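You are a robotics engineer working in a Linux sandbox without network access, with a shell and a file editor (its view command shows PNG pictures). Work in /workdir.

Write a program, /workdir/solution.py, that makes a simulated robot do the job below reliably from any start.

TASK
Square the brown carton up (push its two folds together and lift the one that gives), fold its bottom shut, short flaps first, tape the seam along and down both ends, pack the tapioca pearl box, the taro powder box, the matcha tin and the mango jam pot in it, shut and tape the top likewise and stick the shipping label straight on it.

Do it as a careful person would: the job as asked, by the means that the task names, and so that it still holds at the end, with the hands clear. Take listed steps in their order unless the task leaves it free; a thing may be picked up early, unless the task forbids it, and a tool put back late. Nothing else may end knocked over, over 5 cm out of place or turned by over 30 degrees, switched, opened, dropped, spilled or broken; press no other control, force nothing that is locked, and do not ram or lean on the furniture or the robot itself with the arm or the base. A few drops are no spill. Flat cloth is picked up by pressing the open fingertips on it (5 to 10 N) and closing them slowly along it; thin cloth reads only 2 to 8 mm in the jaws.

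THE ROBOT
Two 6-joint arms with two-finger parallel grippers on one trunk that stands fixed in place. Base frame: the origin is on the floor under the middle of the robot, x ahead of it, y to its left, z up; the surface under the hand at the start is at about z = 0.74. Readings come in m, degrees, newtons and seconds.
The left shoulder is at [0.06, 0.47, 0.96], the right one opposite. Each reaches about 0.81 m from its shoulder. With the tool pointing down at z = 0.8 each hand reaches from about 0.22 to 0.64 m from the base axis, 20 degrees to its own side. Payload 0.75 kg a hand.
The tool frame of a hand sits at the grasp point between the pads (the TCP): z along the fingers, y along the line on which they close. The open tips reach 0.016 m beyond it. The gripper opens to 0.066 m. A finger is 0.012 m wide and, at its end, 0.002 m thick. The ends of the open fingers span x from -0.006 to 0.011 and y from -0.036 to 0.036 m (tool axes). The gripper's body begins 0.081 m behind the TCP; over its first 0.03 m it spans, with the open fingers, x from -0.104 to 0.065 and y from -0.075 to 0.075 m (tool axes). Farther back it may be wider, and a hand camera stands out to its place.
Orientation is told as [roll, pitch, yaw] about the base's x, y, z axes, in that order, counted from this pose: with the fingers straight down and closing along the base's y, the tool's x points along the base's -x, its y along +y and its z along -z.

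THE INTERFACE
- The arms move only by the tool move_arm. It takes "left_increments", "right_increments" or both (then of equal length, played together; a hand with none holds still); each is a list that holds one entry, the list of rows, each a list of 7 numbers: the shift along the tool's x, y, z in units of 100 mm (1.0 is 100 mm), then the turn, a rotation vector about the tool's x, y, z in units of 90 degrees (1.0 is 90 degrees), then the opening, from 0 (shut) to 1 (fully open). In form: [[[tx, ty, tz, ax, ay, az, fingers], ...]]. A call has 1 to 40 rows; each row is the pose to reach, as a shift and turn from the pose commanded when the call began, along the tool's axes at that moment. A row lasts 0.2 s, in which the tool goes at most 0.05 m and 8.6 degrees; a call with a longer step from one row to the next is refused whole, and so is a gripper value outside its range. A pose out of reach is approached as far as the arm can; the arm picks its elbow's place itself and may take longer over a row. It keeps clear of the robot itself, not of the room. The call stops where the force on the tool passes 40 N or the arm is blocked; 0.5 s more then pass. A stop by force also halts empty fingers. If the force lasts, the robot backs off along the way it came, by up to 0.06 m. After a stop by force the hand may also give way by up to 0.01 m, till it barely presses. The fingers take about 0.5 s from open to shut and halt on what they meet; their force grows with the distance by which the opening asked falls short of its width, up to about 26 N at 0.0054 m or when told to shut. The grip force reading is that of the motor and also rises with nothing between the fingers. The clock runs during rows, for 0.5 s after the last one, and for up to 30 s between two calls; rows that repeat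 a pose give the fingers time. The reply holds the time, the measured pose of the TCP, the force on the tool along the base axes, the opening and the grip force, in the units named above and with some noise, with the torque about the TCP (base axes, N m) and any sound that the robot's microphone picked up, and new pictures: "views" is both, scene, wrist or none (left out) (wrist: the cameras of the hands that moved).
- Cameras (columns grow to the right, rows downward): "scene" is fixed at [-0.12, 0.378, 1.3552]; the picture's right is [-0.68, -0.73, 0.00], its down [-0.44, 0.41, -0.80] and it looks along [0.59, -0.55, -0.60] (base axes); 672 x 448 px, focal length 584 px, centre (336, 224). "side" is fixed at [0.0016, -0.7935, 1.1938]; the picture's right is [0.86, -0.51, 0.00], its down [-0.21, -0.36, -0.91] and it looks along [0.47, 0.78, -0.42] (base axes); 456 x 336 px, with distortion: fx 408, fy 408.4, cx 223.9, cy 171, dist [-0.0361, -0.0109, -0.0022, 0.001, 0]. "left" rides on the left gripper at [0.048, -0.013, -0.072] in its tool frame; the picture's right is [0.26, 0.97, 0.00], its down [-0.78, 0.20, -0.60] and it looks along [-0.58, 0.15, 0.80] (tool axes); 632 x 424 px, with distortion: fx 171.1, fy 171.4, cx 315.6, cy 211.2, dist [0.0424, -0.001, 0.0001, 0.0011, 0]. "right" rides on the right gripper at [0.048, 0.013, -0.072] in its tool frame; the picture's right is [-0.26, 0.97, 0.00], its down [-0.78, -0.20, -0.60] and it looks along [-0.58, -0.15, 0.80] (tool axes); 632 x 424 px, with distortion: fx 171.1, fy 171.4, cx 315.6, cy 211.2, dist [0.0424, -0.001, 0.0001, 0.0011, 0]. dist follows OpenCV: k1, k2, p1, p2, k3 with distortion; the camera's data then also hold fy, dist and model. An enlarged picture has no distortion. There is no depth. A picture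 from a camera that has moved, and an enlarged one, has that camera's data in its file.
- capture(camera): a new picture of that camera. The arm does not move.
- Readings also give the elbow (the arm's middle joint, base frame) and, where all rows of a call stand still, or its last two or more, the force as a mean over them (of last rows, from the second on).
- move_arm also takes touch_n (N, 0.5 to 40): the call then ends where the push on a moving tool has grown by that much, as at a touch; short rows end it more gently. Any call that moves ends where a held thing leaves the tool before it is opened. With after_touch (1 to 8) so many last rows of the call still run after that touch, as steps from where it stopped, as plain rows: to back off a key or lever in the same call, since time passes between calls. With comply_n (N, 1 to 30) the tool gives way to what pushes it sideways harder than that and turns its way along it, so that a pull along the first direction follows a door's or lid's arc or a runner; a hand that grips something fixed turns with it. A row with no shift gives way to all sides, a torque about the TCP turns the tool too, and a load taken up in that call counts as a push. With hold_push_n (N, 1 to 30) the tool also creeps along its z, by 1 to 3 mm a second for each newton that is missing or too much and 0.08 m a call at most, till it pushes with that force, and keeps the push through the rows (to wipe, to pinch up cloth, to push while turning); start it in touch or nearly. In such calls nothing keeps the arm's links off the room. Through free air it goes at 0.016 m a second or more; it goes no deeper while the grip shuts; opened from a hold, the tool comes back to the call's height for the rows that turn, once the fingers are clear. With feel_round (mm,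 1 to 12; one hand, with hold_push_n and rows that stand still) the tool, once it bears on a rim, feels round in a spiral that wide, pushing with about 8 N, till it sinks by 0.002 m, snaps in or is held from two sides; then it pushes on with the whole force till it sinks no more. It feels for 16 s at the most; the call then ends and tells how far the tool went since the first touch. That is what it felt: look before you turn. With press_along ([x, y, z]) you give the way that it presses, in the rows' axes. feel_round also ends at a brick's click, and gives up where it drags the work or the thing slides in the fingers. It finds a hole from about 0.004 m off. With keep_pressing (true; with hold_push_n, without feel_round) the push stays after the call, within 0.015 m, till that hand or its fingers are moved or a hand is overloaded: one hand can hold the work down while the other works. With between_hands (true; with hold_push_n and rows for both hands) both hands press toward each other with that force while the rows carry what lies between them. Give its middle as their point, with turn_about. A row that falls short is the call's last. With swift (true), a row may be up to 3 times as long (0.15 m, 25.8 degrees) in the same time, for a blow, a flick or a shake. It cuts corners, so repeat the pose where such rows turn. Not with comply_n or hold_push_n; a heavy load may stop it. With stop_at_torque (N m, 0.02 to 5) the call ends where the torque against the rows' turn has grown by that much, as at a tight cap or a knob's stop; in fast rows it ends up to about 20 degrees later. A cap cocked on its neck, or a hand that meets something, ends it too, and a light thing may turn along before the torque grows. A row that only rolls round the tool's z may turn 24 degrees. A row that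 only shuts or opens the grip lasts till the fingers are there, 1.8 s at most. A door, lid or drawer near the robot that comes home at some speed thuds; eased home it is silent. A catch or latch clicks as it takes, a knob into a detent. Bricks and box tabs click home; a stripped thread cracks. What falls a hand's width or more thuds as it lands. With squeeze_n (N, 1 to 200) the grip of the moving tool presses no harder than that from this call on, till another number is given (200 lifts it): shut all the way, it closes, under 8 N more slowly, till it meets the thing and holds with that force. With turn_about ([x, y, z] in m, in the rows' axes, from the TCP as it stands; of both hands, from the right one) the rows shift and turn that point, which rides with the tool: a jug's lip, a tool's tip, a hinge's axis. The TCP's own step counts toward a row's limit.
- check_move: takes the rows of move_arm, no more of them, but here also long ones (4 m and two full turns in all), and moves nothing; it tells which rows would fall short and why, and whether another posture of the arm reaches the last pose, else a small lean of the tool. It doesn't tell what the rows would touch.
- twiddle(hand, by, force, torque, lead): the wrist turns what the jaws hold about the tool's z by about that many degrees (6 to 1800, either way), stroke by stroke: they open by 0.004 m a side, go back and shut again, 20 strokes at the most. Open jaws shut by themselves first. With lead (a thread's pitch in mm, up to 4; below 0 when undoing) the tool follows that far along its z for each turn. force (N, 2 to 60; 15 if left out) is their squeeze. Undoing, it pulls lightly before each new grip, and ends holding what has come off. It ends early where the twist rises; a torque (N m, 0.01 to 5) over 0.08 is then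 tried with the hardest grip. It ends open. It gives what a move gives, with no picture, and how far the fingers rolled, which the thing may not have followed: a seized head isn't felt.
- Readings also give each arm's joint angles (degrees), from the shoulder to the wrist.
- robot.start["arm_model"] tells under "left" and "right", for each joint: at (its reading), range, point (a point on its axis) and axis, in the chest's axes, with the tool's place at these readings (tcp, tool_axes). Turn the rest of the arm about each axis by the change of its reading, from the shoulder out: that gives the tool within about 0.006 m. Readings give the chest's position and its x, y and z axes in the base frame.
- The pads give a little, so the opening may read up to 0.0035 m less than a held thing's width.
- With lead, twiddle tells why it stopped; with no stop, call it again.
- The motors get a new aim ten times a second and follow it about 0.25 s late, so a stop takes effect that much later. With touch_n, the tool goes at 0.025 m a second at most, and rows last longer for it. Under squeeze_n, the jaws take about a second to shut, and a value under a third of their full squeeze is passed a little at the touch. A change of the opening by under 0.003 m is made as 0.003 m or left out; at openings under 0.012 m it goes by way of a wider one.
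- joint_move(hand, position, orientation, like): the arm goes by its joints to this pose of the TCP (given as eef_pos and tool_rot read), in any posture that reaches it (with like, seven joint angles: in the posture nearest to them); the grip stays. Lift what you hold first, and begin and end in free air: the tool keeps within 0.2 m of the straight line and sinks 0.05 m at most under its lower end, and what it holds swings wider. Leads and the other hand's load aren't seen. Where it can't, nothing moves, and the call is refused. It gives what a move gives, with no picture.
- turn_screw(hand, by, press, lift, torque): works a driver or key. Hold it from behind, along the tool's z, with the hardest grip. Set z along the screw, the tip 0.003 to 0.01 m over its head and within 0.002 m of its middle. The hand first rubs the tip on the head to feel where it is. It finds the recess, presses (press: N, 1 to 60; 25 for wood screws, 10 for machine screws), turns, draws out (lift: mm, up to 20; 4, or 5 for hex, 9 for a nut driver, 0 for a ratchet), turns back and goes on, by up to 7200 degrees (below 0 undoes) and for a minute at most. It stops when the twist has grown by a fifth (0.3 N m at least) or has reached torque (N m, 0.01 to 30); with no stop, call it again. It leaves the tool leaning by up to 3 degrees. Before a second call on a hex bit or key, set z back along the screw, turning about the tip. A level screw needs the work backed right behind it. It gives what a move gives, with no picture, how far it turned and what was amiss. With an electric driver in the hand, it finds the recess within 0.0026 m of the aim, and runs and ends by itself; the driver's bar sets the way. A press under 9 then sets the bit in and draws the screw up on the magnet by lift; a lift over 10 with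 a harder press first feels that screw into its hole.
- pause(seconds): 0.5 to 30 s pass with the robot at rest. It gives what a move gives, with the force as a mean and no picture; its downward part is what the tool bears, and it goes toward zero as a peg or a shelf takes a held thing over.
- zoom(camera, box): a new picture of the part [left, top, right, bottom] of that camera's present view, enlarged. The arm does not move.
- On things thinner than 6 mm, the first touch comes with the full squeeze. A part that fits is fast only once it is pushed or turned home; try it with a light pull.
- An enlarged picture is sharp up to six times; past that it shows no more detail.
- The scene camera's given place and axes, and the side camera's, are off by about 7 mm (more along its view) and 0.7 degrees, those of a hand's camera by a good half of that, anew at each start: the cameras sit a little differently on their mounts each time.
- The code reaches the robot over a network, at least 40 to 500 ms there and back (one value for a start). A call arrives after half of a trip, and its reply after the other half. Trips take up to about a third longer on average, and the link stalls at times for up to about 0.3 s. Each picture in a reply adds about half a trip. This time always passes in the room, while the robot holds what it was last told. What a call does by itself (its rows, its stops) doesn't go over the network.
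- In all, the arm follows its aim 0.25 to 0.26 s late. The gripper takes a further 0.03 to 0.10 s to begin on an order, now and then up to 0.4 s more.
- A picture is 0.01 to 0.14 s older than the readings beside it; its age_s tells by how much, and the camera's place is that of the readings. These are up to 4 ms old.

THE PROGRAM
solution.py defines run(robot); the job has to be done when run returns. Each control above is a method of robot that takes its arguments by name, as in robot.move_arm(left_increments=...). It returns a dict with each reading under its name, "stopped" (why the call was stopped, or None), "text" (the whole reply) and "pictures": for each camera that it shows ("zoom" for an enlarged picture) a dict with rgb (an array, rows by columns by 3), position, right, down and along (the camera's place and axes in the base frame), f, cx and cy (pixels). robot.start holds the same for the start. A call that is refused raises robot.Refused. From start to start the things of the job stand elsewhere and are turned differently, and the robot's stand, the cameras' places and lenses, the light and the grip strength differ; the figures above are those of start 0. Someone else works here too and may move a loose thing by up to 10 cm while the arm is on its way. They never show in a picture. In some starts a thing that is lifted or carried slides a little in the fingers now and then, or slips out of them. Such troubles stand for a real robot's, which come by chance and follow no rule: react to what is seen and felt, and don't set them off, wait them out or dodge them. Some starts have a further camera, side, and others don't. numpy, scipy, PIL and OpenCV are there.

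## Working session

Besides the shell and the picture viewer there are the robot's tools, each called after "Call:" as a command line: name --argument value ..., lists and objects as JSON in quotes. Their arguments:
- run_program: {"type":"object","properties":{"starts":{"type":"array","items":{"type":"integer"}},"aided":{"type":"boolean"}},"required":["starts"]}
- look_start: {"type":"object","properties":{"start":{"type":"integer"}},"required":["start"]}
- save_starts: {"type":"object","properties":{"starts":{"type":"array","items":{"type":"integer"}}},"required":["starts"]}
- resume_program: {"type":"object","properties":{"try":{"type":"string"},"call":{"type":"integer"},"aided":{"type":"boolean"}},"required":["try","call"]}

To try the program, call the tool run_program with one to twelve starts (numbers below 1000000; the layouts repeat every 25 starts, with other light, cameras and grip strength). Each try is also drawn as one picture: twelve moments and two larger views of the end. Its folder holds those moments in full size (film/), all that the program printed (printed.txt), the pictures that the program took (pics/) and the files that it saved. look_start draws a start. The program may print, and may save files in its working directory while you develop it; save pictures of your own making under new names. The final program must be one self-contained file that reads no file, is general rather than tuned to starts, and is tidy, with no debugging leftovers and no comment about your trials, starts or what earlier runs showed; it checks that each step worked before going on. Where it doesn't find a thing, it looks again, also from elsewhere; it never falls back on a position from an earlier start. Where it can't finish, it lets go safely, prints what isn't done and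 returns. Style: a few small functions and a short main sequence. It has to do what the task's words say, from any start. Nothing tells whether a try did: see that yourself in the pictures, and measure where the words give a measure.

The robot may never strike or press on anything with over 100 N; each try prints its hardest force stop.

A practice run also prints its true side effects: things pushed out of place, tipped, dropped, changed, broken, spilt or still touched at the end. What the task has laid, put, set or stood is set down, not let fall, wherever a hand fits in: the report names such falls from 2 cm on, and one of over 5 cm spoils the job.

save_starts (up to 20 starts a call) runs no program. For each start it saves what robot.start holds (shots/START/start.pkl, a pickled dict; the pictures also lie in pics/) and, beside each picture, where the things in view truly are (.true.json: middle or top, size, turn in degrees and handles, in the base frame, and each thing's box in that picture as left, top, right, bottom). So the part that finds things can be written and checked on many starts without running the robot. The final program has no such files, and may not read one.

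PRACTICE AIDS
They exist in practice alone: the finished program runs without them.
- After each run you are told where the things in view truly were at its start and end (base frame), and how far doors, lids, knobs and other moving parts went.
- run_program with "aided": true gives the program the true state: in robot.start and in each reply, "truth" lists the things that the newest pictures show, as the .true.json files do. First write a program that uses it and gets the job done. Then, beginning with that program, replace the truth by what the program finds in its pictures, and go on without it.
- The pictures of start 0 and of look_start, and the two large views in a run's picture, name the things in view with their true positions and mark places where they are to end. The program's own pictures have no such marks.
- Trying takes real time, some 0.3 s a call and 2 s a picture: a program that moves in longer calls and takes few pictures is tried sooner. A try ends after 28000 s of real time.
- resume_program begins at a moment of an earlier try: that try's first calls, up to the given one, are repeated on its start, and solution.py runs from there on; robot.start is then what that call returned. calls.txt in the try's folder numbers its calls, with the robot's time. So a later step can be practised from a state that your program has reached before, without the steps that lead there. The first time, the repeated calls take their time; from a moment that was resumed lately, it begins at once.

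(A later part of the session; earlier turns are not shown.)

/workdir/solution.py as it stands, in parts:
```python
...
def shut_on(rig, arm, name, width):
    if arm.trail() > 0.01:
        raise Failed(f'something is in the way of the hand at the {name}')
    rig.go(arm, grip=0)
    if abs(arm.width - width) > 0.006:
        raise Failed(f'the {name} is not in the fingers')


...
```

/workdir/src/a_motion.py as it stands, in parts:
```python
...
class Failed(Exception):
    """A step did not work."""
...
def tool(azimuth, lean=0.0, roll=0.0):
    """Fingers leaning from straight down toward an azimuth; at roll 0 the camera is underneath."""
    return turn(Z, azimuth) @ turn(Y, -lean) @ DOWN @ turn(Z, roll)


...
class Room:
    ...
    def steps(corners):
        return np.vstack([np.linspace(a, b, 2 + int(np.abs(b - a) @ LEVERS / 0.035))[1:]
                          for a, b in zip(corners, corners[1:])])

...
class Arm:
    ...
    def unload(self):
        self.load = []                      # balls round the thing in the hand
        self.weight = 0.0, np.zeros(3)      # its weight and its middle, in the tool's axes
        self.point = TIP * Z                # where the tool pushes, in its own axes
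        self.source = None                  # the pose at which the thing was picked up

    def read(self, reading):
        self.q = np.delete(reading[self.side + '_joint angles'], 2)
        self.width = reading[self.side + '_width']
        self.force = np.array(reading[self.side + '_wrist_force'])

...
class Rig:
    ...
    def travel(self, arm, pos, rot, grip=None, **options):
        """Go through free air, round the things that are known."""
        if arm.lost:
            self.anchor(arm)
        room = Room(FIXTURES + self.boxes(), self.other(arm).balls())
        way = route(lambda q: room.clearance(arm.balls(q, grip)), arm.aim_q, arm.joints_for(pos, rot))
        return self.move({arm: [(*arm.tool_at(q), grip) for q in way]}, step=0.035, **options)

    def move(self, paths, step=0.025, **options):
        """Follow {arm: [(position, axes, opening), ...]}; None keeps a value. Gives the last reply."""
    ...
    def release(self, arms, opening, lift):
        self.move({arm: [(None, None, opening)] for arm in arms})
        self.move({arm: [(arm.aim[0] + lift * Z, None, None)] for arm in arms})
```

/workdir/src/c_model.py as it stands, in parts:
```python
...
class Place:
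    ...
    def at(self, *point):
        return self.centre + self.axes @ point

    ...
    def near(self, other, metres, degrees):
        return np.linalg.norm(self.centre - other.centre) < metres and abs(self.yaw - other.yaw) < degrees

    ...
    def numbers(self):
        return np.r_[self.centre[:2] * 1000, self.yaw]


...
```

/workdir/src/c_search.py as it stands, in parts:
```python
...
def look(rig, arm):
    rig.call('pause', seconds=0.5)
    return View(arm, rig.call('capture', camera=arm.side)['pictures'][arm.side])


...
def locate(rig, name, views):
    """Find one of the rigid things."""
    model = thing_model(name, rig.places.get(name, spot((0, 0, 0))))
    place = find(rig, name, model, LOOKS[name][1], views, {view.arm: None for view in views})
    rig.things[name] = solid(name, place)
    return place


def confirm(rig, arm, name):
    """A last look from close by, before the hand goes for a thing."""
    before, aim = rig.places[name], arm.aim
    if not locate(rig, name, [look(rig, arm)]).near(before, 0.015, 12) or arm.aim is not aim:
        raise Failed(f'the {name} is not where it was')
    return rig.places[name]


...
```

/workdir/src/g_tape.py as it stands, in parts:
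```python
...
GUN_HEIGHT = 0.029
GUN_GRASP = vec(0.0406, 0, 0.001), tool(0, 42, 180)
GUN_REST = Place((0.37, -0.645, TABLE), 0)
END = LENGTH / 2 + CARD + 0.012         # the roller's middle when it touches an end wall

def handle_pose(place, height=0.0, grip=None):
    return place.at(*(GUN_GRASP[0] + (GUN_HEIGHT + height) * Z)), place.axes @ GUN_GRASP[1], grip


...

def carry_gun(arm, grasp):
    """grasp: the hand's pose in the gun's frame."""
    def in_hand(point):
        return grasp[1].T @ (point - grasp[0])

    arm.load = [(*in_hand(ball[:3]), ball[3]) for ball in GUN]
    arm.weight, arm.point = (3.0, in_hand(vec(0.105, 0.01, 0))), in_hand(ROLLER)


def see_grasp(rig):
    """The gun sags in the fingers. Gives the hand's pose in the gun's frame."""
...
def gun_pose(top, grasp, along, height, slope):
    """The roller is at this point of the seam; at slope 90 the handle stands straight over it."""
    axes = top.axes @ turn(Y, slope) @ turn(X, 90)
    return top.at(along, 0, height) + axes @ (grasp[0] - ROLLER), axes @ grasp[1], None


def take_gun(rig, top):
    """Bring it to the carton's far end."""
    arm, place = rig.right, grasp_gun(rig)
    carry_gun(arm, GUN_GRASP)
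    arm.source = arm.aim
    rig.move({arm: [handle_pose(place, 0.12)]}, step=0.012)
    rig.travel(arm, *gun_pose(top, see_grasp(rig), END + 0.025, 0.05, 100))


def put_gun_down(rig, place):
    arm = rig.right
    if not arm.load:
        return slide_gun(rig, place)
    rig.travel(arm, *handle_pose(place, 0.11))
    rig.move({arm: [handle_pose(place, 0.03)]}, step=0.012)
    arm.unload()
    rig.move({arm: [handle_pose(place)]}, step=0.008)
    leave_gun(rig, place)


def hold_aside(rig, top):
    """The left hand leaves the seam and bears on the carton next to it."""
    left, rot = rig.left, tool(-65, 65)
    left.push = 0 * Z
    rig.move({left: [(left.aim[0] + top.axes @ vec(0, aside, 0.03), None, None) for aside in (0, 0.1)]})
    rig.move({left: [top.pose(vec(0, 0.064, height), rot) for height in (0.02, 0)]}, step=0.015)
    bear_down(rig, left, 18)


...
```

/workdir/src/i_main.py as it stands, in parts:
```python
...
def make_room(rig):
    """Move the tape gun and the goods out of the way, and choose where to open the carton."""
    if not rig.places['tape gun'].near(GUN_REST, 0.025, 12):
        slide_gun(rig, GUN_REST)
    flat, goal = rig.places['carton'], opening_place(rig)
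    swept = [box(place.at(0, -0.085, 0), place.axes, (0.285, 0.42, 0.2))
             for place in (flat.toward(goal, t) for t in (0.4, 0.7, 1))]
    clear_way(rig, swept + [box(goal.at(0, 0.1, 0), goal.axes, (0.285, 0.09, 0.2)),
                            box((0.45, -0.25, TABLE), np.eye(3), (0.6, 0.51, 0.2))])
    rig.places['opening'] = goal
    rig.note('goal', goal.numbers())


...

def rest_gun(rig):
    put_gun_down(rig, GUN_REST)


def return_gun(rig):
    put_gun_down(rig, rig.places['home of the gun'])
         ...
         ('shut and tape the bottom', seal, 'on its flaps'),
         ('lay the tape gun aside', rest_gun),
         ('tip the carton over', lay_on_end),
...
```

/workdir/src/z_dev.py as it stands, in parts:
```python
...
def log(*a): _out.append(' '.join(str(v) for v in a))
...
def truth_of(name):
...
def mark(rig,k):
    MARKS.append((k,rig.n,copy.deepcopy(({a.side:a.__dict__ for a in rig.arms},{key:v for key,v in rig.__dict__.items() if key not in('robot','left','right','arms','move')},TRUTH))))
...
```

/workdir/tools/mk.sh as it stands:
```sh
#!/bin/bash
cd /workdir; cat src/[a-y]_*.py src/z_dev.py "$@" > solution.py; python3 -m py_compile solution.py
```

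```bash
cd /workdir && python3 - <<'E'
import re
p='src/g_tape.py'; s=open(p).read()
old=s[s.index("def handle_pose"):s.index("def carry_gun")]
new='''def handle_pose(place, rot, height=0.0, grip=None):
    return place.at(*(GUN_GRASP[0] + (GUN_HEIGHT + height) * Z)), place.axes @ rot, grip


def grasp_gun(rig, rot):
    arm = rig.right
    rig.travel(arm, *handle_pose(rig.places['tape gun'], rot, 0.09, 0.8))
    place = confirm(rig, arm, 'tape gun')
    rig.move({arm: [handle_pose(place, rot, 0.06), handle_pose(place, rot)]}, step=0.012)
    shut_on(rig, arm, 'tape gun', 0.02)
    del rig.things['tape gun']
    return place


def leave_gun(rig, place):
    rig.release([rig.right], 0.8, 0.09)
    rig.places['tape gun'] = place
    locate(rig, 'tape gun', [look(rig, rig.right)])


def slide_gun(rig, goal):
    """Bring it along the table to this place, unless it is there."""
    for tries_left in (2, 1, 0):
        if rig.places['tape gun'].near(goal, 0.025, 12):
            return
        if not tries_left:
            raise Failed('the tape gun is not at its place')
        grasp_gun(rig, tool(0, -10))
        rig.move({rig.right: [handle_pose(goal, tool(0, -10))]}, step=0.012)
        leave_gun(rig, goal)


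'''
s=s.replace(old,new)
old=s[s.index("def take_gun"):s.index("def hold_aside")]
new='''def take_gun(rig, top):
    """Bring it to the carton's far end."""
    slide_gun(rig, GUN_REST)
    arm, place = rig.right, grasp_gun(rig, GUN_GRASP[1])
    carry_gun(arm, GUN_GRASP)
    arm.source = arm.aim
    rig.move({arm: [handle_pose(place, GUN_GRASP[1], 0.12)]}, step=0.012)
    rig.travel(arm, *gun_pose(top, see_grasp(rig), END + 0.025, 0.05, 100))


def put_gun_down(rig, place=GUN_REST):
    arm = rig.right
    if arm.load:
        rig.travel(arm, *handle_pose(GUN_REST, GUN_GRASP[1], 0.11))
        rig.move({arm: [handle_pose(GUN_REST, GUN_GRASP[1], 0.03)]}, step=0.012)
        arm.unload()
        rig.move({arm: [handle_pose(GUN_REST, GUN_GRASP[1])]}, step=0.008)
        leave_gun(rig, GUN_REST)
    slide_gun(rig, place)


'''
s=s.replace(old,new); open(p,'w').write(s)
p='src/i_main.py'; s=open(p).read()
s=s.replace("""    if not rig.places['tape gun'].near(GUN_REST, 0.025, 12):
        slide_gun(rig, GUN_REST)
""","""    slide_gun(rig, GUN_REST)
""")
s=s.replace('''def rest_gun(rig):
    put_gun_down(rig, GUN_REST)


''','')
s=s.replace("('lay the tape gun aside', rest_gun)","('lay the tape gun aside', put_gun_down)")
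open(p,'w').write(s)
E
grep -n "handle_pose\|rest_gun" src/*.py | grep -v g_tape
cat > exp/gun.py <<'E'
def main(rig):
    steps(rig,0,0)
    slide_gun(rig,GUN_REST); log('rest',truth_of('tape gun').round()); mark(rig,1)
    slide_gun(rig,rig.places['home of the gun']); log('home',truth_of('tape gun').round(),rig.places['home of the gun'].numbers().round())
E
tools/mk.sh exp/gun.py
```

```text
(no output)
```

Call:
run_program --starts '[13,15,23]' --aided true

```text
start 13: the program ran to its end; ended at 158 s after 68 calls; force stops 0; side effects: none; picture: runs/105_start13/film.png
truly, at the start (base frame, m): brown carton middle [0.467, -0.066, 0.742], turned -79.0 degrees; tapioca pearl box middle [0.327, 0.265, 0.76], turned 156.0 degrees; brown carton inside top [0.423, -0.074, 0.828], turned -79.0 degrees; taro powder box middle [0.317, 0.115, 0.758], turned -103.0 degrees; matcha tin middle [0.434, 0.184, 0.76], turned -80.0 degrees; mango jam pot middle [0.532, 0.28, 0.76], turned 70.0 degrees; shipping label middle [0.54, 0.155, 0.815], turned -103.0 degrees; brown carton left bottom flap middle [0.372, -0.048, 0.749], turned to 0.0 degrees (shut 90.0, open 0.0); brown carton front bottom flap middle [0.375, -0.084, 0.742], turned to 0.0 degrees (shut 90.0, open 0.0); brown carton left wall middle [0.461, -0.032, 0.749], turned to 2.0 degrees (shut 90.0, open 0.0); brown carton back bottom flap middle [0.407, -0.25, 0.752], turned to 0.0 degrees (shut 90.0, open 0.0); brown carton back wall middle [0.499, -0.233, 0.752], turned to 178.0 degrees (shut 90.0, open 0.0); brown carton right bottom flap middle [0.417, -0.284, 0.745], turned to -0.0 degrees (shut 90.0, open 0.0); label feeder middle [0.565, 0.149, 0.777], turned -103.0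 degrees; brown carton left top flap middle [0.549, -0.015, 0.749], turned to 0.0 degrees (shut 90.0, open 0.0); brown carton front top flap middle [0.559, -0.048, 0.742], turned to 0.0 degrees (shut 90.0, open 0.0)
truly, at the end (base frame, m): brown carton middle [0.467, -0.066, 0.742], turned -79.0 degrees; tapioca pearl box middle [0.327, 0.265, 0.76], turned 156.0 degrees; brown carton inside top [0.423, -0.074, 0.828], turned -79.0 degrees; taro powder box middle [0.317, 0.115, 0.758], turned -103.0 degrees; matcha tin middle [0.434, 0.184, 0.76], turned -80.0 degrees; mango jam pot middle [0.532, 0.28, 0.76], turned 70.0 degrees; shipping label middle [0.54, 0.155, 0.815], turned -103.0 degrees; red tape gun middle [0.423, -0.516, 0.769], turned -12.0 degrees; brown carton right bottom flap middle [0.417, -0.284, 0.745], turned to -0.0 degrees (shut 90.0, open 0.0); brown carton back bottom flap middle [0.407, -0.25, 0.752], turned to 0.0 degrees (shut 90.0, open 0.0); brown carton back wall middle [0.499, -0.233, 0.752], turned to 178.0 degrees (shut 90.0, open 0.0); label feeder middle [0.565, 0.149, 0.777], turned -103.0 degrees; brown carton back top flap middle [0.591, -0.215, 0.752], turned to 0.0 degrees (shut 90.0, open 0.0); brown carton left bottom flap middle [0.372, -0.048, 0.749], turned to 0.0 degrees (shut 90.0, open 0.0); brown carton left wall middle [0.461, -0.032, 0.749], turned to 2.0 degrees (shut 90.0, open 0.0); brown carton left top flap middle [0.549, -0.015, 0.749], turned to 0.0 degrees (shut 90.0, open 0.0)
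truly, parts that move: brown carton left bottom flap turns from 90 (shut) to 0 (open) degrees: 0 at the start, 0 to 0 on the way, 0 at the end; brown carton front bottom flap turns from 90 (shut) to 0 (open) degrees: 0 at the start, 0 to 0 on the way, 0 at the end; brown carton left wall turns from 90 (shut) to 0 (open) degrees: 2 at the start, 2 to 2 on the way, 2 at the end; brown carton back bottom flap turns from 90 (shut) to 0 (open) degrees: 0 at the start, 0 to 0 on the way, 0 at the end; brown carton back wall turns from 90 (shut) to 0 (open) degrees: 178 at the start, 178 to 178 on the way, 178 at the end; brown carton right bottom flap turns from 90 (shut) to 0 (open) degrees: -0 at the start, -0 to -0 on the way, -0 at the end; brown carton left top flap turns from 90 (shut) to 0 (open) degrees: 0 at the start, 0 to 0 on the way, 0 at the end; brown carton front top flap turns from 90 (shut) to 0 (open) degrees: 0 at the start, 0 to 0 on the way, 0 at the end

start 15: the program ran to its end; ended at 170 s after 68 calls; force stops 0; side effects: none; picture: runs/105_start15/film.png
truly, at the start (base frame, m): brown carton middle [0.43, -0.181, 0.742], turned -73.0 degrees; tapioca pearl box middle [0.554, 0.233, 0.76], turned 4.0 degrees; brown carton inside top [0.388, -0.194, 0.828], turned -73.0 degrees; taro powder box middle [0.365, 0.037, 0.758], turned 128.0 degrees; matcha tin middle [0.632, -0.084, 0.76], turned 42.0 degrees; mango jam pot middle [0.324, 0.145, 0.76], turned 70.0 degrees; shipping label middle [0.576, 0.063, 0.815], turned -80.0 degrees; brown carton left bottom flap middle [0.334, -0.173, 0.749], turned to 0.0 degrees (shut 90.0, open 0.0); brown carton left wall middle [0.42, -0.147, 0.749], turned to 2.0 degrees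 (shut 90.0, open 0.0); brown carton front bottom flap middle [0.34, -0.208, 0.742], turned to 0.0 degrees (shut 90.0, open 0.0); brown carton left top flap middle [0.507, -0.122, 0.749], turned to 0.0 degrees (shut 90.0, open 0.0); brown carton front top flap middle [0.52, -0.154, 0.742], turned to 0.0 degrees (shut 90.0, open 0.0); brown carton back bottom flap middle [0.389, -0.371, 0.752], turned to 0.0 degrees (shut 90.0, open 0.0); brown carton back wall middle [0.479, -0.344, 0.752], turned to 178.0 degrees (shut 90.0, open 0.0); brown carton right bottom flap middle [0.403, -0.403, 0.745], turned to -0.0 degrees (shut 90.0, open 0.0); brown carton right wall middle [0.489, -0.378, 0.745], turned to 2.0 degrees (shut 90.0, open 0.0)
truly, at the end (base frame, m): brown carton middle [0.43, -0.181, 0.742], turned -73.0 degrees; tapioca pearl box middle [0.554, 0.233, 0.76], turned 4.0 degrees; brown carton inside top [0.388, -0.194, 0.828], turned -73.0 degrees; taro powder box middle [0.365, 0.037, 0.758], turned 128.0 degrees; matcha tin middle [0.632, -0.084, 0.76], turned 42.0 degrees; mango jam pot middle [0.324, 0.145, 0.76], turned 70.0 degrees; shipping label middle [0.576, 0.063, 0.815], turned -80.0 degrees; red tape gun middle [0.535, -0.558, 0.769], turned 33.0 degrees; brown carton right bottom flap middle [0.403, -0.403, 0.745], turned to -0.0 degrees (shut 90.0, open 0.0); brown carton right wall middle [0.489, -0.378, 0.745], turned to 2.0 degrees (shut 90.0, open 0.0); brown carton back bottom flap middle [0.389, -0.371, 0.752], turned to 0.0 degrees (shut 90.0, open 0.0); brown carton back wall middle [0.479, -0.344, 0.752], turned to 178.0 degrees (shut 90.0, open 0.0); brown carton right top flap middle [0.575, -0.352, 0.745], turned to -0.0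 degrees (shut 90.0, open 0.0); brown carton back top flap middle [0.569, -0.317, 0.752], turned to 0.0 degrees (shut 90.0, open 0.0); label feeder middle [0.601, 0.068, 0.777], turned -80.0 degrees; brown carton front bottom flap middle [0.34, -0.208, 0.742], turned to 0.0 degrees (shut 90.0, open 0.0)
truly, parts that move: brown carton left bottom flap turns from 90 (shut) to 0 (open) degrees: 0 at the start, 0 to 0 on the way, 0 at the end; brown carton left wall turns from 90 (shut) to 0 (open) degrees: 2 at the start, 2 to 2 on the way, 2 at the end; brown carton front bottom flap turns from 90 (shut) to 0 (open) degrees: 0 at the start, 0 to 0 on the way, 0 at the end; brown carton left top flap turns from 90 (shut) to 0 (open) degrees: 0 at the start, 0 to 0 on the way, 0 at the end; brown carton front top flap turns from 90 (shut) to 0 (open) degrees: 0 at the start, 0 to 0 on the way, 0 at the end; brown carton back bottom flap turns from 90 (shut) to 0 (open) degrees: 0 at the start, 0 to 0 on the way, 0 at the end; brown carton back wall turns from 90 (shut) to 0 (open) degrees: 178 at the start, 178 to 178 on the way, 178 at the end; brown carton right bottom flap turns from 90 (shut) to 0 (open) degrees: -0 at the start, -0 to -0 on the way, -0 at the end

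start 23: the program ran to its end; ended at 169 s after 68 calls; force stops 0; side effects: none; picture: runs/105_start23/film.png
truly, at the start (base frame, m): brown carton middle [0.417, -0.135, 0.742], turned -77.0 degrees; tapioca pearl box middle [0.376, 0.078, 0.76], turned -114.0 degrees; brown carton inside top [0.374, -0.145, 0.828], turned -77.0 degrees; taro powder box middle [0.374, 0.218, 0.758], turned 95.0 degrees; matcha tin middle [0.482, 0.099, 0.76], turned -141.0 degrees; mango jam pot middle [0.487, 0.215, 0.76], turned -33.0 degrees; shipping label middle [0.619, 0.131, 0.815], turned -66.0 degrees; brown carton left bottom flap middle [0.321, -0.121, 0.749], turned to 0.0 degrees (shut 90.0, open 0.0); brown carton left wall middle [0.409, -0.101, 0.749], turned to 2.0 degrees (shut 90.0, open 0.0); brown carton front bottom flap middle [0.326, -0.156, 0.742], turned to 0.0 degrees (shut 90.0, open 0.0); brown carton left top flap middle [0.496, -0.08, 0.749], turned to 0.0 degrees (shut 90.0, open 0.0); brown carton front top flap middle [0.508, -0.113, 0.742], turned to 0.0 degrees (shut 90.0, open 0.0); brown carton back bottom flap middle [0.365, -0.322, 0.752], turned to 0.0 degrees (shut 90.0, open 0.0); brown carton back wall middle [0.456, -0.3, 0.752], turned to 178.0 degrees (shut 90.0, open 0.0); brown carton back top flap middle [0.548, -0.278, 0.752], turned to 0.0 degrees (shut 90.0, open 0.0); label feeder middle [0.643, 0.142, 0.777], turned -66.0 degrees
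truly, at the end (base frame, m): brown carton middle [0.417, -0.135, 0.742], turned -77.0 degrees; tapioca pearl box middle [0.376, 0.078, 0.76], turned -114.0 degrees; brown carton inside top [0.374, -0.145, 0.828], turned -77.0 degrees; taro powder box middle [0.374, 0.218, 0.758], turned 95.0 degrees; matcha tin middle [0.482, 0.099, 0.76], turned -141.0 degrees; mango jam pot middle [0.487, 0.215, 0.76], turned -33.0 degrees; shipping label middle [0.619, 0.131, 0.815], turned -66.0 degrees; red tape gun middle [0.435, -0.494, 0.769], turned 1.0 degrees; brown carton right bottom flap middle [0.377, -0.355, 0.745], turned to -0.0 degrees (shut 90.0, open 0.0); brown carton back bottom flap middle [0.365, -0.322, 0.752], turned to 0.0 degrees (shut 90.0, open 0.0); brown carton back wall middle [0.456, -0.3, 0.752], turned to 178.0 degrees (shut 90.0, open 0.0); brown carton back top flap middle [0.548, -0.278, 0.752], turned to 0.0 degrees (shut 90.0, open 0.0); brown carton front bottom flap middle [0.326, -0.156, 0.742], turned to 0.0 degrees (shut 90.0, open 0.0); brown carton left bottom flap middle [0.321, -0.121, 0.749], turned to 0.0 degrees (shut 90.0, open 0.0); label feeder middle [0.643, 0.142, 0.777], turned -66.0 degrees; brown carton left wall middle [0.409, -0.101, 0.749], turned to 2.0 degrees (shut 90.0, open 0.0)
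truly, parts that move: brown carton left bottom flap turns from 90 (shut) to 0 (open) degrees: 0 at the start, 0 to 0 on the way, 0 at the end; brown carton left wall turns from 90 (shut) to 0 (open) degrees: 2 at the start, 2 to 2 on the way, 2 at the end; brown carton front bottom flap turns from 90 (shut) to 0 (open) degrees: 0 at the start, 0 to 0 on the way, 0 at the end; brown carton left top flap turns from 90 (shut) to 0 (open) degrees: 0 at the start, 0 to 0 on the way, 0 at the end; brown carton front top flap turns from 90 (shut) to 0 (open) degrees: 0 at the start, 0 to 0 on the way, 0 at the end; brown carton back bottom flap turns from 90 (shut) to 0 (open) degrees: 0 at the start, 0 to 0 on the way, 0 at the end; brown carton back wall turns from 90 (shut) to 0 (open) degrees: 178 at the start, 178 to 178 on the way, 178 at the end; brown carton back top flap turns from 90 (shut) to 0 (open) degrees: 0 at the start, 0 to 0 on the way, 0 at the end
```

```bash
cd /workdir && for s in 13 15 23; do tail -7 runs/105_start$s/out.txt; done
```

```text
== end at call 48
[51] tape g 331 -510 -12 sh 0.58 e 0 1 -1  
[58] tape g 370 -647 1 sh 0.67 e 0 0 0  
rest [ 370. -647.    1.]
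[61] tape g 370 -647 1 sh 0.69 e 0 0 0  
[68] tape g 333 -514 -12 sh 0.84 e -1 0 0  
home [ 333. -514.  -12.] [ 331. -511.  -12.]
== end at call 48
[51] tape g 472 -622 34 sh 0.75 e 2 -1 0  
[58] tape g 373 -640 0 sh 0.69 e 2 0 0  
rest [ 371. -640.    0.]
[61] tape g 373 -640 0 sh 0.82 e 2 0 0  
[68] tape g 472 -621 32 sh 0.79 e 1 -1 0  
home [ 471. -620.   33.] [ 472. -620.   33.]
== end at call 48
[51] tape g 344 -517 2 sh 0.84 e -1 -3 0  
[58] tape g 371 -645 0 sh 0.78 e -1 -3 -1  
rest [ 372. -642.    1.]
[61] tape g 371 -645 0 sh 0.83 e -1 -3 -1  
[68] tape g 348 -516 1 sh 0.85 e 0 -3 0  
home [ 347. -513.    1.] [ 346. -515.    1.]
```

```bash
cd /workdir && cat exp/all.py tools/brief.sh; tools/mk.sh exp/all.py
```

```text
def main(rig): steps(rig)
#!/bin/bash
# brief.sh N [TAIL]: the unusual lines and the last lines of the last N runs
cd /workdir; for d in $(ls -dt runs/*/ | head -${1:-1} | sort -t_ -k1,1 -k2.6n); do echo "#### $d $(grep '^==' $d/out.txt | awk '{printf "%s@%s ",$2,$NF}')"; n=$(wc -l < $d/out.txt); awk -v n=$n -v t=${2:-3} '!/^==/ && (NR>n-t || /STOP|TEXT|REFUSED|FAIL|RETRY|rips|NOTE/)' $d/out.txt | cut -c1-200; done
```

Call:
run_program --starts '[113,106,102,104,114,121]' --aided true

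```text
start 113: the program ran to its end; ended at 1975 s after 792 calls; force stops 0; side effects: none; picture: runs/106_start113/film.png
truly, at the start (base frame, m): brown carton middle [0.467, -0.066, 0.742], turned -79.0 degrees; tapioca pearl box middle [0.327, 0.265, 0.76], turned 156.0 degrees; brown carton inside top [0.423, -0.075, 0.828], turned -79.0 degrees; taro powder box middle [0.317, 0.115, 0.758], turned -103.0 degrees; matcha tin middle [0.434, 0.184, 0.76], turned -80.0 degrees; mango jam pot middle [0.532, 0.28, 0.76], turned 70.0 degrees; shipping label middle [0.54, 0.155, 0.815], turned -103.0 degrees; brown carton left bottom flap middle [0.372, -0.049, 0.749], turned to 0.0 degrees (shut 90.0, open 0.0); brown carton front bottom flap middle [0.375, -0.084, 0.742], turned to 0.0 degrees (shut 90.0, open 0.0); brown carton left wall middle [0.461, -0.032, 0.749], turned to 2.0 degrees (shut 90.0, open 0.0); label feeder middle [0.565, 0.149, 0.777], turned -103.0 degrees; brown carton back bottom flap middle [0.407, -0.251, 0.752], turned to 0.0 degrees (shut 90.0, open 0.0); brown carton left top flap middle [0.549, -0.015, 0.749], turned to 0.0 degrees (shut 90.0, open 0.0); brown carton back wall middle [0.499, -0.233, 0.752], turned to 178.0 degrees (shut 90.0, open 0.0); brown carton front top flap middle [0.559, -0.049, 0.742], turned to 0.0 degrees (shut 90.0, open 0.0); brown carton right bottom flap middle [0.417, -0.284, 0.745], turned to -0.0 degrees (shut 90.0, open 0.0)
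truly, at the end (base frame, m): brown carton middle [0.398, -0.088, 0.792], turned -39.0 degrees; tapioca pearl box middle [0.413, -0.161, 0.767], turned -40.0 degrees; brown carton inside top [0.343, -0.156, 0.748], turned -39.0 degrees; taro powder box middle [0.362, -0.221, 0.765], turned 141.0 degrees; matcha tin middle [0.328, -0.083, 0.768], turned 46.0 degrees; mango jam pot middle [0.275, -0.149, 0.768], turned -174.0 degrees; shipping label middle [0.369, -0.121, 0.848], turned -130.0 degrees; brown carton right top flap middle [0.405, -0.206, 0.839], turned to 89.5 degrees (shut 90.0, open 0.0); brown carton back top flap middle [0.316, -0.19, 0.846], turned to 86.6 degrees (shut 90.0, open 0.0); red tape gun middle [0.423, -0.514, 0.769], turned -13.0 degrees; brown carton right wall middle [0.438, -0.233, 0.792], turned to 89.8 degrees (shut 90.0, open 0.0); brown carton back wall middle [0.289, -0.224, 0.792], turned to 90.2 degrees (shut 90.0, open 0.0); label feeder middle [0.565, 0.149, 0.777], turned -103.0 degrees; brown carton front top flap middle [0.371, -0.122, 0.846], turned to 86.6 degrees (shut 90.0, open 0.0); brown carton left top flap middle [0.282, -0.107, 0.839], turned to 89.5 degrees (shut 90.0, open 0.0); brown carton back bottom flap middle [0.316, -0.19, 0.742], turned to 90.0 degrees (shut 90.0, open 0.0)
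truly, parts that move: brown carton left bottom flap turns from 90 (shut) to 0 (open) degrees: 0 at the start, -0.2 to 139.8 on the way, 89.7 at the end; brown carton front bottom flap turns from 90 (shut) to 0 (open) degrees: 0 at the start, -7.7 to 90.4 on the way, 90 at the end; brown carton left wall turns from 90 (shut) to 0 (open) degrees: 2 at the start, 2 to 135 on the way, 89.8 at the end; brown carton back bottom flap turns from 90 (shut) to 0 (open) degrees: 0 at the start, -3.8 to 90.4 on the way, 90 at the end; brown carton left top flap turns from 90 (shut) to 0 (open) degrees: 0 at the start, 0 to 125.4 on the way, 89.5 at the end; brown carton back wall turns from 90 (shut) to 0 (open) degrees: 178 at the start, 45 to 178 on the way, 90.2 at the end; brown carton front top flap turns from 90 (shut) to 0 (open) degrees: 0 at the start, -6.8 to 90.3 on the way, 86.6 at the end; brown carton right bottom flap turns from 90 (shut) to 0 (open) degrees: -0 at the start, -0 to 138.4 on the way, 89.7 at the end

start 106: the program ran to its end; ended at 1488 s after 624 calls; force stops 0; side effects: none; picture: runs/106_start106/film.png
truly, at the start (base frame, m): brown carton middle [0.424, -0.096, 0.742], turned -90.0 degrees; tapioca pearl box middle [0.343, 0.208, 0.76], turned 73.0 degrees; brown carton inside top [0.379, -0.096, 0.828], turned -90.0 degrees; taro powder box middle [0.399, 0.312, 0.758], turned -16.0 degrees; matcha tin middle [0.543, 0.244, 0.76], turned 76.0 degrees; mango jam pot middle [0.462, 0.106, 0.76], turned 127.0 degrees; shipping label middle [0.666, 0.119, 0.815], turned -112.0 degrees; brown carton left bottom flap middle [0.334, -0.061, 0.749], turned to 0.0 degrees (shut 90.0, open 0.0); brown carton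 front bottom flap middle [0.33, -0.096, 0.742], turned to 0.0 degrees (shut 90.0, open 0.0); brown carton left wall middle [0.423, -0.061, 0.749], turned to 2.0 degrees (shut 90.0, open 0.0); brown carton back bottom flap middle [0.33, -0.266, 0.752], turned to 0.0 degrees (shut 90.0, open 0.0); brown carton left top flap middle [0.513, -0.06, 0.749], turned to 0.0 degrees (shut 90.0, open 0.0); brown carton back wall middle [0.424, -0.266, 0.752], turned to 178.0 degrees (shut 90.0, open 0.0); brown carton front top flap middle [0.517, -0.095, 0.742], turned to 0.0 degrees (shut 90.0, open 0.0); brown carton right bottom flap middle [0.334, -0.301, 0.745], turned to -0.0 degrees (shut 90.0, open 0.0); brown carton back top flap middle [0.518, -0.265, 0.752], turned to 0.0 degrees (shut 90.0, open 0.0)
truly, at the end (base frame, m): brown carton middle [0.409, -0.074, 0.792], turned -43.0 degrees; tapioca pearl box middle [0.42, -0.146, 0.767], turned -44.0 degrees; brown carton inside top [0.35, -0.138, 0.748], turned -43.0 degrees; taro powder box middle [0.366, -0.204, 0.765], turned 136.0 degrees; matcha tin middle [0.343, -0.065, 0.768], turned 176.0 degrees; mango jam pot middle [0.284, -0.127, 0.768], turned -113.0 degrees; shipping label middle [0.378, -0.105, 0.845], turned -132.0 degrees; brown carton right top flap middle [0.408, -0.191, 0.839], turned to 90.0 degrees (shut 90.0, open 0.0); red tape gun middle [0.472, -0.468, 0.769], turned 15.0 degrees; brown carton back top flap middle [0.32, -0.169, 0.843], turned to 90.1 degrees (shut 90.0, open 0.0); brown carton right wall middle [0.44, -0.22, 0.792], turned to 90.2 degrees (shut 90.0, open 0.0); brown carton back wall middle [0.291, -0.201, 0.792], turned to 89.8 degrees (shut 90.0, open 0.0); brown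 carton front top flap middle [0.38, -0.106, 0.843], turned to 90.3 degrees (shut 90.0, open 0.0); brown carton right bottom flap middle [0.408, -0.191, 0.745], turned to 89.7 degrees (shut 90.0, open 0.0); brown carton left top flap middle [0.292, -0.085, 0.839], turned to 90.0 degrees (shut 90.0, open 0.0); brown carton back bottom flap middle [0.32, -0.169, 0.742], turned to 90.0 degrees (shut 90.0, open 0.0)
truly, parts that move: brown carton left bottom flap turns from 90 (shut) to 0 (open) degrees: 0 at the start, 0 to 139.1 on the way, 89.7 at the end; brown carton front bottom flap turns from 90 (shut) to 0 (open) degrees: 0 at the start, -9.2 to 90.4 on the way, 90 at the end; brown carton left wall turns from 90 (shut) to 0 (open) degrees: 2 at the start, 2 to 135 on the way, 90.2 at the end; brown carton back bottom flap turns from 90 (shut) to 0 (open) degrees: 0 at the start, -4.1 to 90.4 on the way, 90 at the end; brown carton left top flap turns from 90 (shut) to 0 (open) degrees: 0 at the start, -0.6 to 125.5 on the way, 90 at the end; brown carton back wall turns from 90 (shut) to 0 (open) degrees: 178 at the start, 45 to 178 on the way, 89.8 at the end; brown carton front top flap turns from 90 (shut) to 0 (open) degrees: 0 at the start, -6 to 90.3 on the way, 90.3 at the end; brown carton right bottom flap turns from 90 (shut) to 0 (open) degrees: -0 at the start, -1 to 141.4 on the way, 89.7 at the end

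start 102: the program ran to its end; ended at 1799 s after 794 calls; force stops 0; side effects: none; picture: runs/106_start102/film.png
truly, at the start (base frame, m): brown carton middle [0.365, -0.142, 0.742], turned -70.0 degrees; tapioca pearl box middle [0.346, 0.15, 0.76], turned 42.0 degrees; brown carton inside top [0.323, -0.158, 0.828], turned -70.0 degrees; taro powder box middle [0.224, 0.114, 0.758], turned -103.0 degrees; matcha tin middle [0.457, 0.06, 0.76], turned -95.0 degrees; mango jam pot middle [0.294, 0.315, 0.76], turned 16.0 degrees; shipping label middle [0.582, 0.11, 0.815], turned -108.0 degrees; brown carton left wall middle [0.353, -0.109, 0.749], turned to 2.0 degrees (shut 90.0, open 0.0); brown carton left bottom flap middle [0.268, -0.141, 0.749], turned to 0.0 degrees (shut 90.0, open 0.0); brown carton front bottom flap middle [0.277, -0.175, 0.742], turned to 0.0 degrees (shut 90.0, open 0.0); brown carton left top flap middle [0.437, -0.078, 0.749], turned to 0.0 degrees (shut 90.0, open 0.0); brown carton front top flap middle [0.453, -0.109, 0.742], turned to 0.0 degrees (shut 90.0, open 0.0); brown carton back wall middle [0.424, -0.301, 0.752], turned to 178.0 degrees (shut 90.0, open 0.0); brown carton back bottom flap middle [0.336, -0.334, 0.752], turned to 0.0 degrees (shut 90.0, open 0.0); brown carton back top flap middle [0.512, -0.269, 0.752], turned to 0.0 degrees (shut 90.0, open 0.0); brown carton right bottom flap middle [0.352, -0.366, 0.745], turned to -0.0 degrees (shut 90.0, open 0.0)
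truly, at the end (base frame, m): brown carton middle [0.381, -0.1, 0.792], turned -36.0 degrees; tapioca pearl box middle [0.397, -0.17, 0.767], turned -37.0 degrees; brown carton inside top [0.33, -0.17, 0.748], turned -36.0 degrees; taro powder box middle [0.349, -0.235, 0.765], turned 145.0 degrees; matcha tin middle [0.308, -0.095, 0.768], turned 33.0 degrees; mango jam pot middle [0.259, -0.165, 0.768], turned -147.0 degrees; shipping label middle [0.352, -0.139, 0.845], turned -127.0 degrees; brown carton right top flap middle [0.394, -0.216, 0.839], turned to 90.0 degrees (shut 90.0, open 0.0); brown carton back top flap middle [0.304, -0.205, 0.843], turned to 89.9 degrees (shut 90.0, open 0.0); brown carton right wall middle [0.428, -0.241, 0.792], turned to 90.4 degrees (shut 90.0, open 0.0); brown carton back wall middle [0.278, -0.239, 0.792], turned to 89.6 degrees (shut 90.0, open 0.0); red tape gun middle [0.447, -0.547, 0.769], turned 2.0 degrees; brown carton front top flap middle [0.356, -0.135, 0.843], turned to 90.3 degrees (shut 90.0, open 0.0); brown carton left top flap middle [0.266, -0.124, 0.839], turned to 90.0 degrees (shut 90.0, open 0.0); brown carton back bottom flap middle [0.304, -0.205, 0.742], turned to 90.0 degrees (shut 90.0, open 0.0); label feeder middle [0.606, 0.102, 0.777], turned -109.0 degrees
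truly, parts that move: brown carton left wall turns from 90 (shut) to 0 (open) degrees: 2 at the start, 2 to 135 on the way, 90.4 at the end; brown carton left bottom flap turns from 90 (shut) to 0 (open) degrees: 0 at the start, -1.1 to 138.9 on the way, 89.7 at the end; brown carton front bottom flap turns from 90 (shut) to 0 (open) degrees: 0 at the start, -7.4 to 90.4 on the way, 90 at the end; brown carton left top flap turns from 90 (shut) to 0 (open) degrees: 0 at the start, 0 to 125.4 on the way, 90 at the end; brown carton front top flap turns from 90 (shut) to 0 (open) degrees: 0 at the start, -6.4 to 90.3 on the way, 90.3 at the end; brown carton back wall turns from 90 (shut) to 0 (open) degrees: 178 at the start, 45 to 178 on the way, 89.6 at the end; brown carton back bottom flap turns from 90 (shut) to 0 (open) degrees: 0 at the start, -4 to 90.4 on the way, 90 at the end; brown carton back top flap turns from 90 (shut) to 0 (open) degrees: 0 at the start, -6.1 to 90.3 on the way, 89.9 at the end

start 104: the program ran to its end; ended at 1540 s after 709 calls; force stops 0; side effects: none; picture: runs/106_start104/film.png
truly, at the start (base frame, m): brown carton middle [0.39, -0.155, 0.742], turned -90.0 degrees; tapioca pearl box middle [0.361, 0.068, 0.76], turned 8.0 degrees; brown carton inside top [0.345, -0.155, 0.828], turned -90.0 degrees; taro powder box middle [0.583, -0.025, 0.758], turned -10.0 degrees; matcha tin middle [0.513, 0.22, 0.76], turned -114.0 degrees; mango jam pot middle [0.294, 0.175, 0.76], turned 174.0 degrees; shipping label middle [0.555, 0.09, 0.815], turned -90.0 degrees; brown carton left wall middle [0.39, -0.12, 0.749], turned to 2.0 degrees (shut 90.0, open 0.0); brown carton left bottom flap middle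 [0.3, -0.12, 0.749], turned to 0.0 degrees (shut 90.0, open 0.0); brown carton front bottom flap middle [0.296, -0.155, 0.742], turned to 0.0 degrees (shut 90.0, open 0.0); brown carton left top flap middle [0.48, -0.12, 0.749], turned to 0.0 degrees (shut 90.0, open 0.0); brown carton front top flap middle [0.484, -0.155, 0.742], turned to 0.0 degrees (shut 90.0, open 0.0); brown carton back wall middle [0.39, -0.325, 0.752], turned to 178.0 degrees (shut 90.0, open 0.0); brown carton back bottom flap middle [0.296, -0.325, 0.752], turned to 0.0 degrees (shut 90.0, open 0.0); brown carton back top flap middle [0.484, -0.325, 0.752], turned to 0.0 degrees (shut 90.0, open 0.0); brown carton right wall middle [0.39, -0.36, 0.745], turned to 2.0 degrees (shut 90.0, open 0.0)
truly, at the end (base frame, m): brown carton middle [0.394, -0.086, 0.792], turned -35.0 degrees; tapioca pearl box middle [0.413, -0.157, 0.767], turned -36.0 degrees; brown carton inside top [0.344, -0.157, 0.748], turned -35.0 degrees; taro powder box middle [0.364, -0.221, 0.765], turned -34.0 degrees; mango jam pot middle [0.276, -0.154, 0.768], turned -87.0 degrees; shipping label middle [0.369, -0.122, 0.845], turned -126.0 degrees; brown carton right top flap middle [0.408, -0.202, 0.839], turned to 90.0 degrees (shut 90.0, open 0.0); brown carton back top flap middle [0.318, -0.192, 0.843], turned to 90.0 degrees (shut 90.0, open 0.0); red tape gun middle [0.412, -0.567, 0.769], turned 10.0 degrees; brown carton back wall middle [0.293, -0.228, 0.792], turned to 89.5 degrees (shut 90.0, open 0.0); brown carton right wall middle [0.443, -0.227, 0.792], turned to 90.5 degrees (shut 90.0, open 0.0); brown carton front top flap middle [0.369, -0.122, 0.843], turned to 90.3 degrees (shut 90.0,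 open 0.0); brown carton left top flap middle [0.279, -0.112, 0.839], turned to 90.0 degrees (shut 90.0, open 0.0); brown carton right bottom flap middle [0.408, -0.202, 0.745], turned to 89.7 degrees (shut 90.0, open 0.0); label feeder middle [0.581, 0.09, 0.777], turned -90.0 degrees; brown carton back bottom flap middle [0.318, -0.192, 0.742], turned to 90.0 degrees (shut 90.0, open 0.0)
truly, parts that move: brown carton left wall turns from 90 (shut) to 0 (open) degrees: 2 at the start, 2 to 135 on the way, 90.5 at the end; brown carton left bottom flap turns from 90 (shut) to 0 (open) degrees: 0 at the start, -1.1 to 142.3 on the way, 89.7 at the end; brown carton front bottom flap turns from 90 (shut) to 0 (open) degrees: 0 at the start, -8.1 to 90.4 on the way, 90 at the end; brown carton left top flap turns from 90 (shut) to 0 (open) degrees: 0 at the start, 0 to 125.4 on the way, 90 at the end; brown carton front top flap turns from 90 (shut) to 0 (open) degrees: 0 at the start, -6 to 90.3 on the way, 90.3 at the end; brown carton back wall turns from 90 (shut) to 0 (open) degrees: 178 at the start, 45 to 178 on the way, 89.5 at the end; brown carton back bottom flap turns from 90 (shut) to 0 (open) degrees: 0 at the start, -4 to 90.4 on the way, 90 at the end; brown carton back top flap turns from 90 (shut) to 0 (open) degrees: 0 at the start, -5.4 to 90.3 on the way, 90 at the end

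start 114: the program ran to its end; ended at 1448 s after 639 calls; force stops 0; side effects: none; picture: runs/106_start114/film.png
truly, at the start (base frame, m): brown carton middle [0.34, -0.072, 0.742], turned -79.0 degrees; tapioca pearl box middle [0.343, 0.202, 0.76], turned -176.0 degrees; brown carton inside top [0.296, -0.08, 0.828], turned -79.0 degrees; taro powder box middle [0.416, 0.121, 0.758], turned 164.0 degrees; matcha tin middle [0.392, 0.292, 0.76], turned 3.0 degrees; mango jam pot middle [0.489, 0.29, 0.76], turned -67.0 degrees; shipping label middle [0.548, 0.142, 0.815], turned -93.0 degrees; brown carton left wall middle [0.333, -0.037, 0.749], turned to 2.0 degrees (shut 90.0, open 0.0); brown carton left bottom flap middle [0.245, -0.054, 0.749], turned to 0.0 degrees (shut 90.0, open 0.0); brown carton front bottom flap middle [0.247, -0.089, 0.742], turned to 0.0 degrees (shut 90.0, open 0.0); brown carton left top flap middle [0.421, -0.02, 0.749], turned to 0.0 degrees (shut 90.0, open 0.0); brown carton front top flap middle [0.432, -0.054, 0.742], turned to 0.0 degrees (shut 90.0, open 0.0); brown carton back wall middle [0.371, -0.239, 0.752], turned to 178.0 degrees (shut 90.0, open 0.0); brown carton back bottom flap middle [0.279, -0.256, 0.752], turned to 0.0 degrees (shut 90.0, open 0.0); brown carton back top flap middle [0.463, -0.221, 0.752], turned to 0.0 degrees (shut 90.0, open 0.0); red tape gun middle [0.431, -0.436, 0.769], turned 33.0 degrees
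truly, at the end (base frame, m): brown carton middle [0.401, -0.079, 0.792], turned -42.0 degrees; tapioca pearl box middle [0.412, -0.153, 0.767], turned 137.0 degrees; brown carton inside top [0.343, -0.143, 0.748], turned -42.0 degrees; taro powder box middle [0.355, -0.212, 0.765], turned -44.0 degrees; matcha tin middle [0.33, -0.07, 0.768], turned -179.0 degrees; mango jam pot middle [0.271, -0.13, 0.768], turned 64.0 degrees; shipping label middle [0.371, -0.111, 0.845], turned -132.0 degrees; red tape gun middle [0.432, -0.435, 0.769], turned 32.0 degrees; brown carton right top flap middle [0.402, -0.196, 0.839], turned to 90.0 degrees (shut 90.0, open 0.0); brown carton back top flap middle [0.314, -0.177, 0.843], turned to 90.1 degrees (shut 90.0, open 0.0); brown carton right wall middle [0.434, -0.225, 0.792], turned to 89.5 degrees (shut 90.0, open 0.0); brown carton back wall middle [0.286, -0.209, 0.792], turned to 90.5 degrees (shut 90.0, open 0.0); label feeder middle [0.574, 0.141, 0.777], turned -93.0 degrees; brown carton front top flap middle [0.372, -0.111, 0.843], turned to 90.3 degrees (shut 90.0, open 0.0); brown carton left top flap middle [0.285, -0.091, 0.839], turned to 90.0 degrees (shut 90.0, open 0.0); brown carton back bottom flap middle [0.314, -0.177, 0.742], turned to 90.0 degrees (shut 90.0, open 0.0)
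truly, parts that move: brown carton left wall turns from 90 (shut) to 0 (open) degrees: 2 at the start, 2 to 135 on the way, 89.5 at the end; brown carton left bottom flap turns from 90 (shut) to 0 (open) degrees: 0 at the start, 0 to 138.3 on the way, 89.7 at the end; brown carton front bottom flap turns from 90 (shut) to 0 (open) degrees: 0 at the start, -7.8 to 90.4 on the way, 90 at the end; brown carton left top flap turns from 90 (shut) to 0 (open) degrees: 0 at the start, -1.9 to 125.5 on the way, 90 at the end; brown carton front top flap turns from 90 (shut) to 0 (open) degrees: 0 at the start, -5.1 to 90.3 on the way, 90.3 at the end; brown carton back wall turns from 90 (shut) to 0 (open) degrees: 178 at the start, 45 to 178 on the way, 90.5 at the end; brown carton back bottom flap turns from 90 (shut) to 0 (open) degrees: 0 at the start, -4.5 to 90.4 on the way, 90 at the end; brown carton back top flap turns from 90 (shut) to 0 (open) degrees: 0 at the start, -7.8 to 90.3 on the way, 90.1 at the end

start 121: the program ran to its end; ended at 1400 s after 629 calls; force stops 0; side effects: none; picture: runs/106_start121/film.png
truly, at the start (base frame, m): brown carton middle [0.44, -0.055, 0.742], turned -90.0 degrees; tapioca pearl box middle [0.486, 0.232, 0.76], turned 38.0 degrees; brown carton inside top [0.395, -0.055, 0.828], turned -90.0 degrees; taro powder box middle [0.477, 0.341, 0.758], turned 94.0 degrees; matcha tin middle [0.516, 0.12, 0.76], turned 89.0 degrees; mango jam pot middle [0.383, 0.266, 0.76], turned -119.0 degrees; shipping label middle [0.605, 0.19, 0.815], turned -90.0 degrees; brown carton left bottom flap middle [0.35, -0.02, 0.749], turned to 0.0 degrees (shut 90.0, open 0.0); brown carton front bottom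 flap middle [0.346, -0.055, 0.742], turned to 0.0 degrees (shut 90.0, open 0.0); brown carton left wall middle [0.44, -0.02, 0.749], turned to 2.0 degrees (shut 90.0, open 0.0); brown carton back bottom flap middle [0.346, -0.225, 0.752], turned to 0.0 degrees (shut 90.0, open 0.0); brown carton left top flap middle [0.53, -0.02, 0.749], turned to 0.0 degrees (shut 90.0, open 0.0); brown carton front top flap middle [0.534, -0.055, 0.742], turned to 0.0 degrees (shut 90.0, open 0.0); brown carton back wall middle [0.44, -0.225, 0.752], turned to 178.0 degrees (shut 90.0, open 0.0); brown carton right bottom flap middle [0.35, -0.26, 0.745], turned to -0.0 degrees (shut 90.0, open 0.0); brown carton right wall middle [0.44, -0.26, 0.745], turned to 2.0 degrees (shut 90.0, open 0.0)
truly, at the end (base frame, m): brown carton middle [0.395, -0.083, 0.792], turned -37.0 degrees; tapioca pearl box middle [0.408, -0.159, 0.767], turned 142.0 degrees; brown carton inside top [0.343, -0.152, 0.748], turned -37.0 degrees; taro powder box middle [0.361, -0.216, 0.765], turned -40.0 degrees; matcha tin middle [0.326, -0.078, 0.768], turned -149.0 degrees; mango jam pot middle [0.276, -0.145, 0.768], turned 65.0 degrees; shipping label middle [0.369, -0.118, 0.845], turned -128.0 degrees; brown carton right top flap middle [0.406, -0.199, 0.839], turned to 90.0 degrees (shut 90.0, open 0.0); brown carton back top flap middle [0.316, -0.186, 0.843], turned to 89.9 degrees (shut 90.0, open 0.0); red tape gun middle [0.467, -0.466, 0.769], turned 9.0 degrees; brown carton back wall middle [0.29, -0.221, 0.792], turned to 89.7 degrees (shut 90.0, open 0.0); brown carton right wall middle [0.44, -0.225, 0.792], turned to 90.3 degrees (shut 90.0, open 0.0); brown carton front top flap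 middle [0.369, -0.117, 0.843], turned to 90.3 degrees (shut 90.0, open 0.0); brown carton left top flap middle [0.279, -0.105, 0.839], turned to 90.0 degrees (shut 90.0, open 0.0); brown carton back bottom flap middle [0.316, -0.186, 0.742], turned to 90.0 degrees (shut 90.0, open 0.0); label feeder middle [0.631, 0.19, 0.777], turned -90.0 degrees
truly, parts that move: brown carton left bottom flap turns from 90 (shut) to 0 (open) degrees: 0 at the start, 0 to 136.6 on the way, 89.7 at the end; brown carton front bottom flap turns from 90 (shut) to 0 (open) degrees: 0 at the start, -8.5 to 90.4 on the way, 90 at the end; brown carton left wall turns from 90 (shut) to 0 (open) degrees: 2 at the start, 2 to 135 on the way, 90.3 at the end; brown carton back bottom flap turns from 90 (shut) to 0 (open) degrees: 0 at the start, -4.5 to 90.4 on the way, 90 at the end; brown carton left top flap turns from 90 (shut) to 0 (open) degrees: 0 at the start, -0.6 to 125.4 on the way, 90 at the end; brown carton front top flap turns from 90 (shut) to 0 (open) degrees: 0 at the start, -4.9 to 90.3 on the way, 90.3 at the end; brown carton back wall turns from 90 (shut) to 0 (open) degrees: 178 at the start, 45 to 178 on the way, 89.7 at the end; brown carton right bottom flap turns from 90 (shut) to 0 (open) degrees: -0 at the start, -0 to 134.1 on the way, 89.7 at the end
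```

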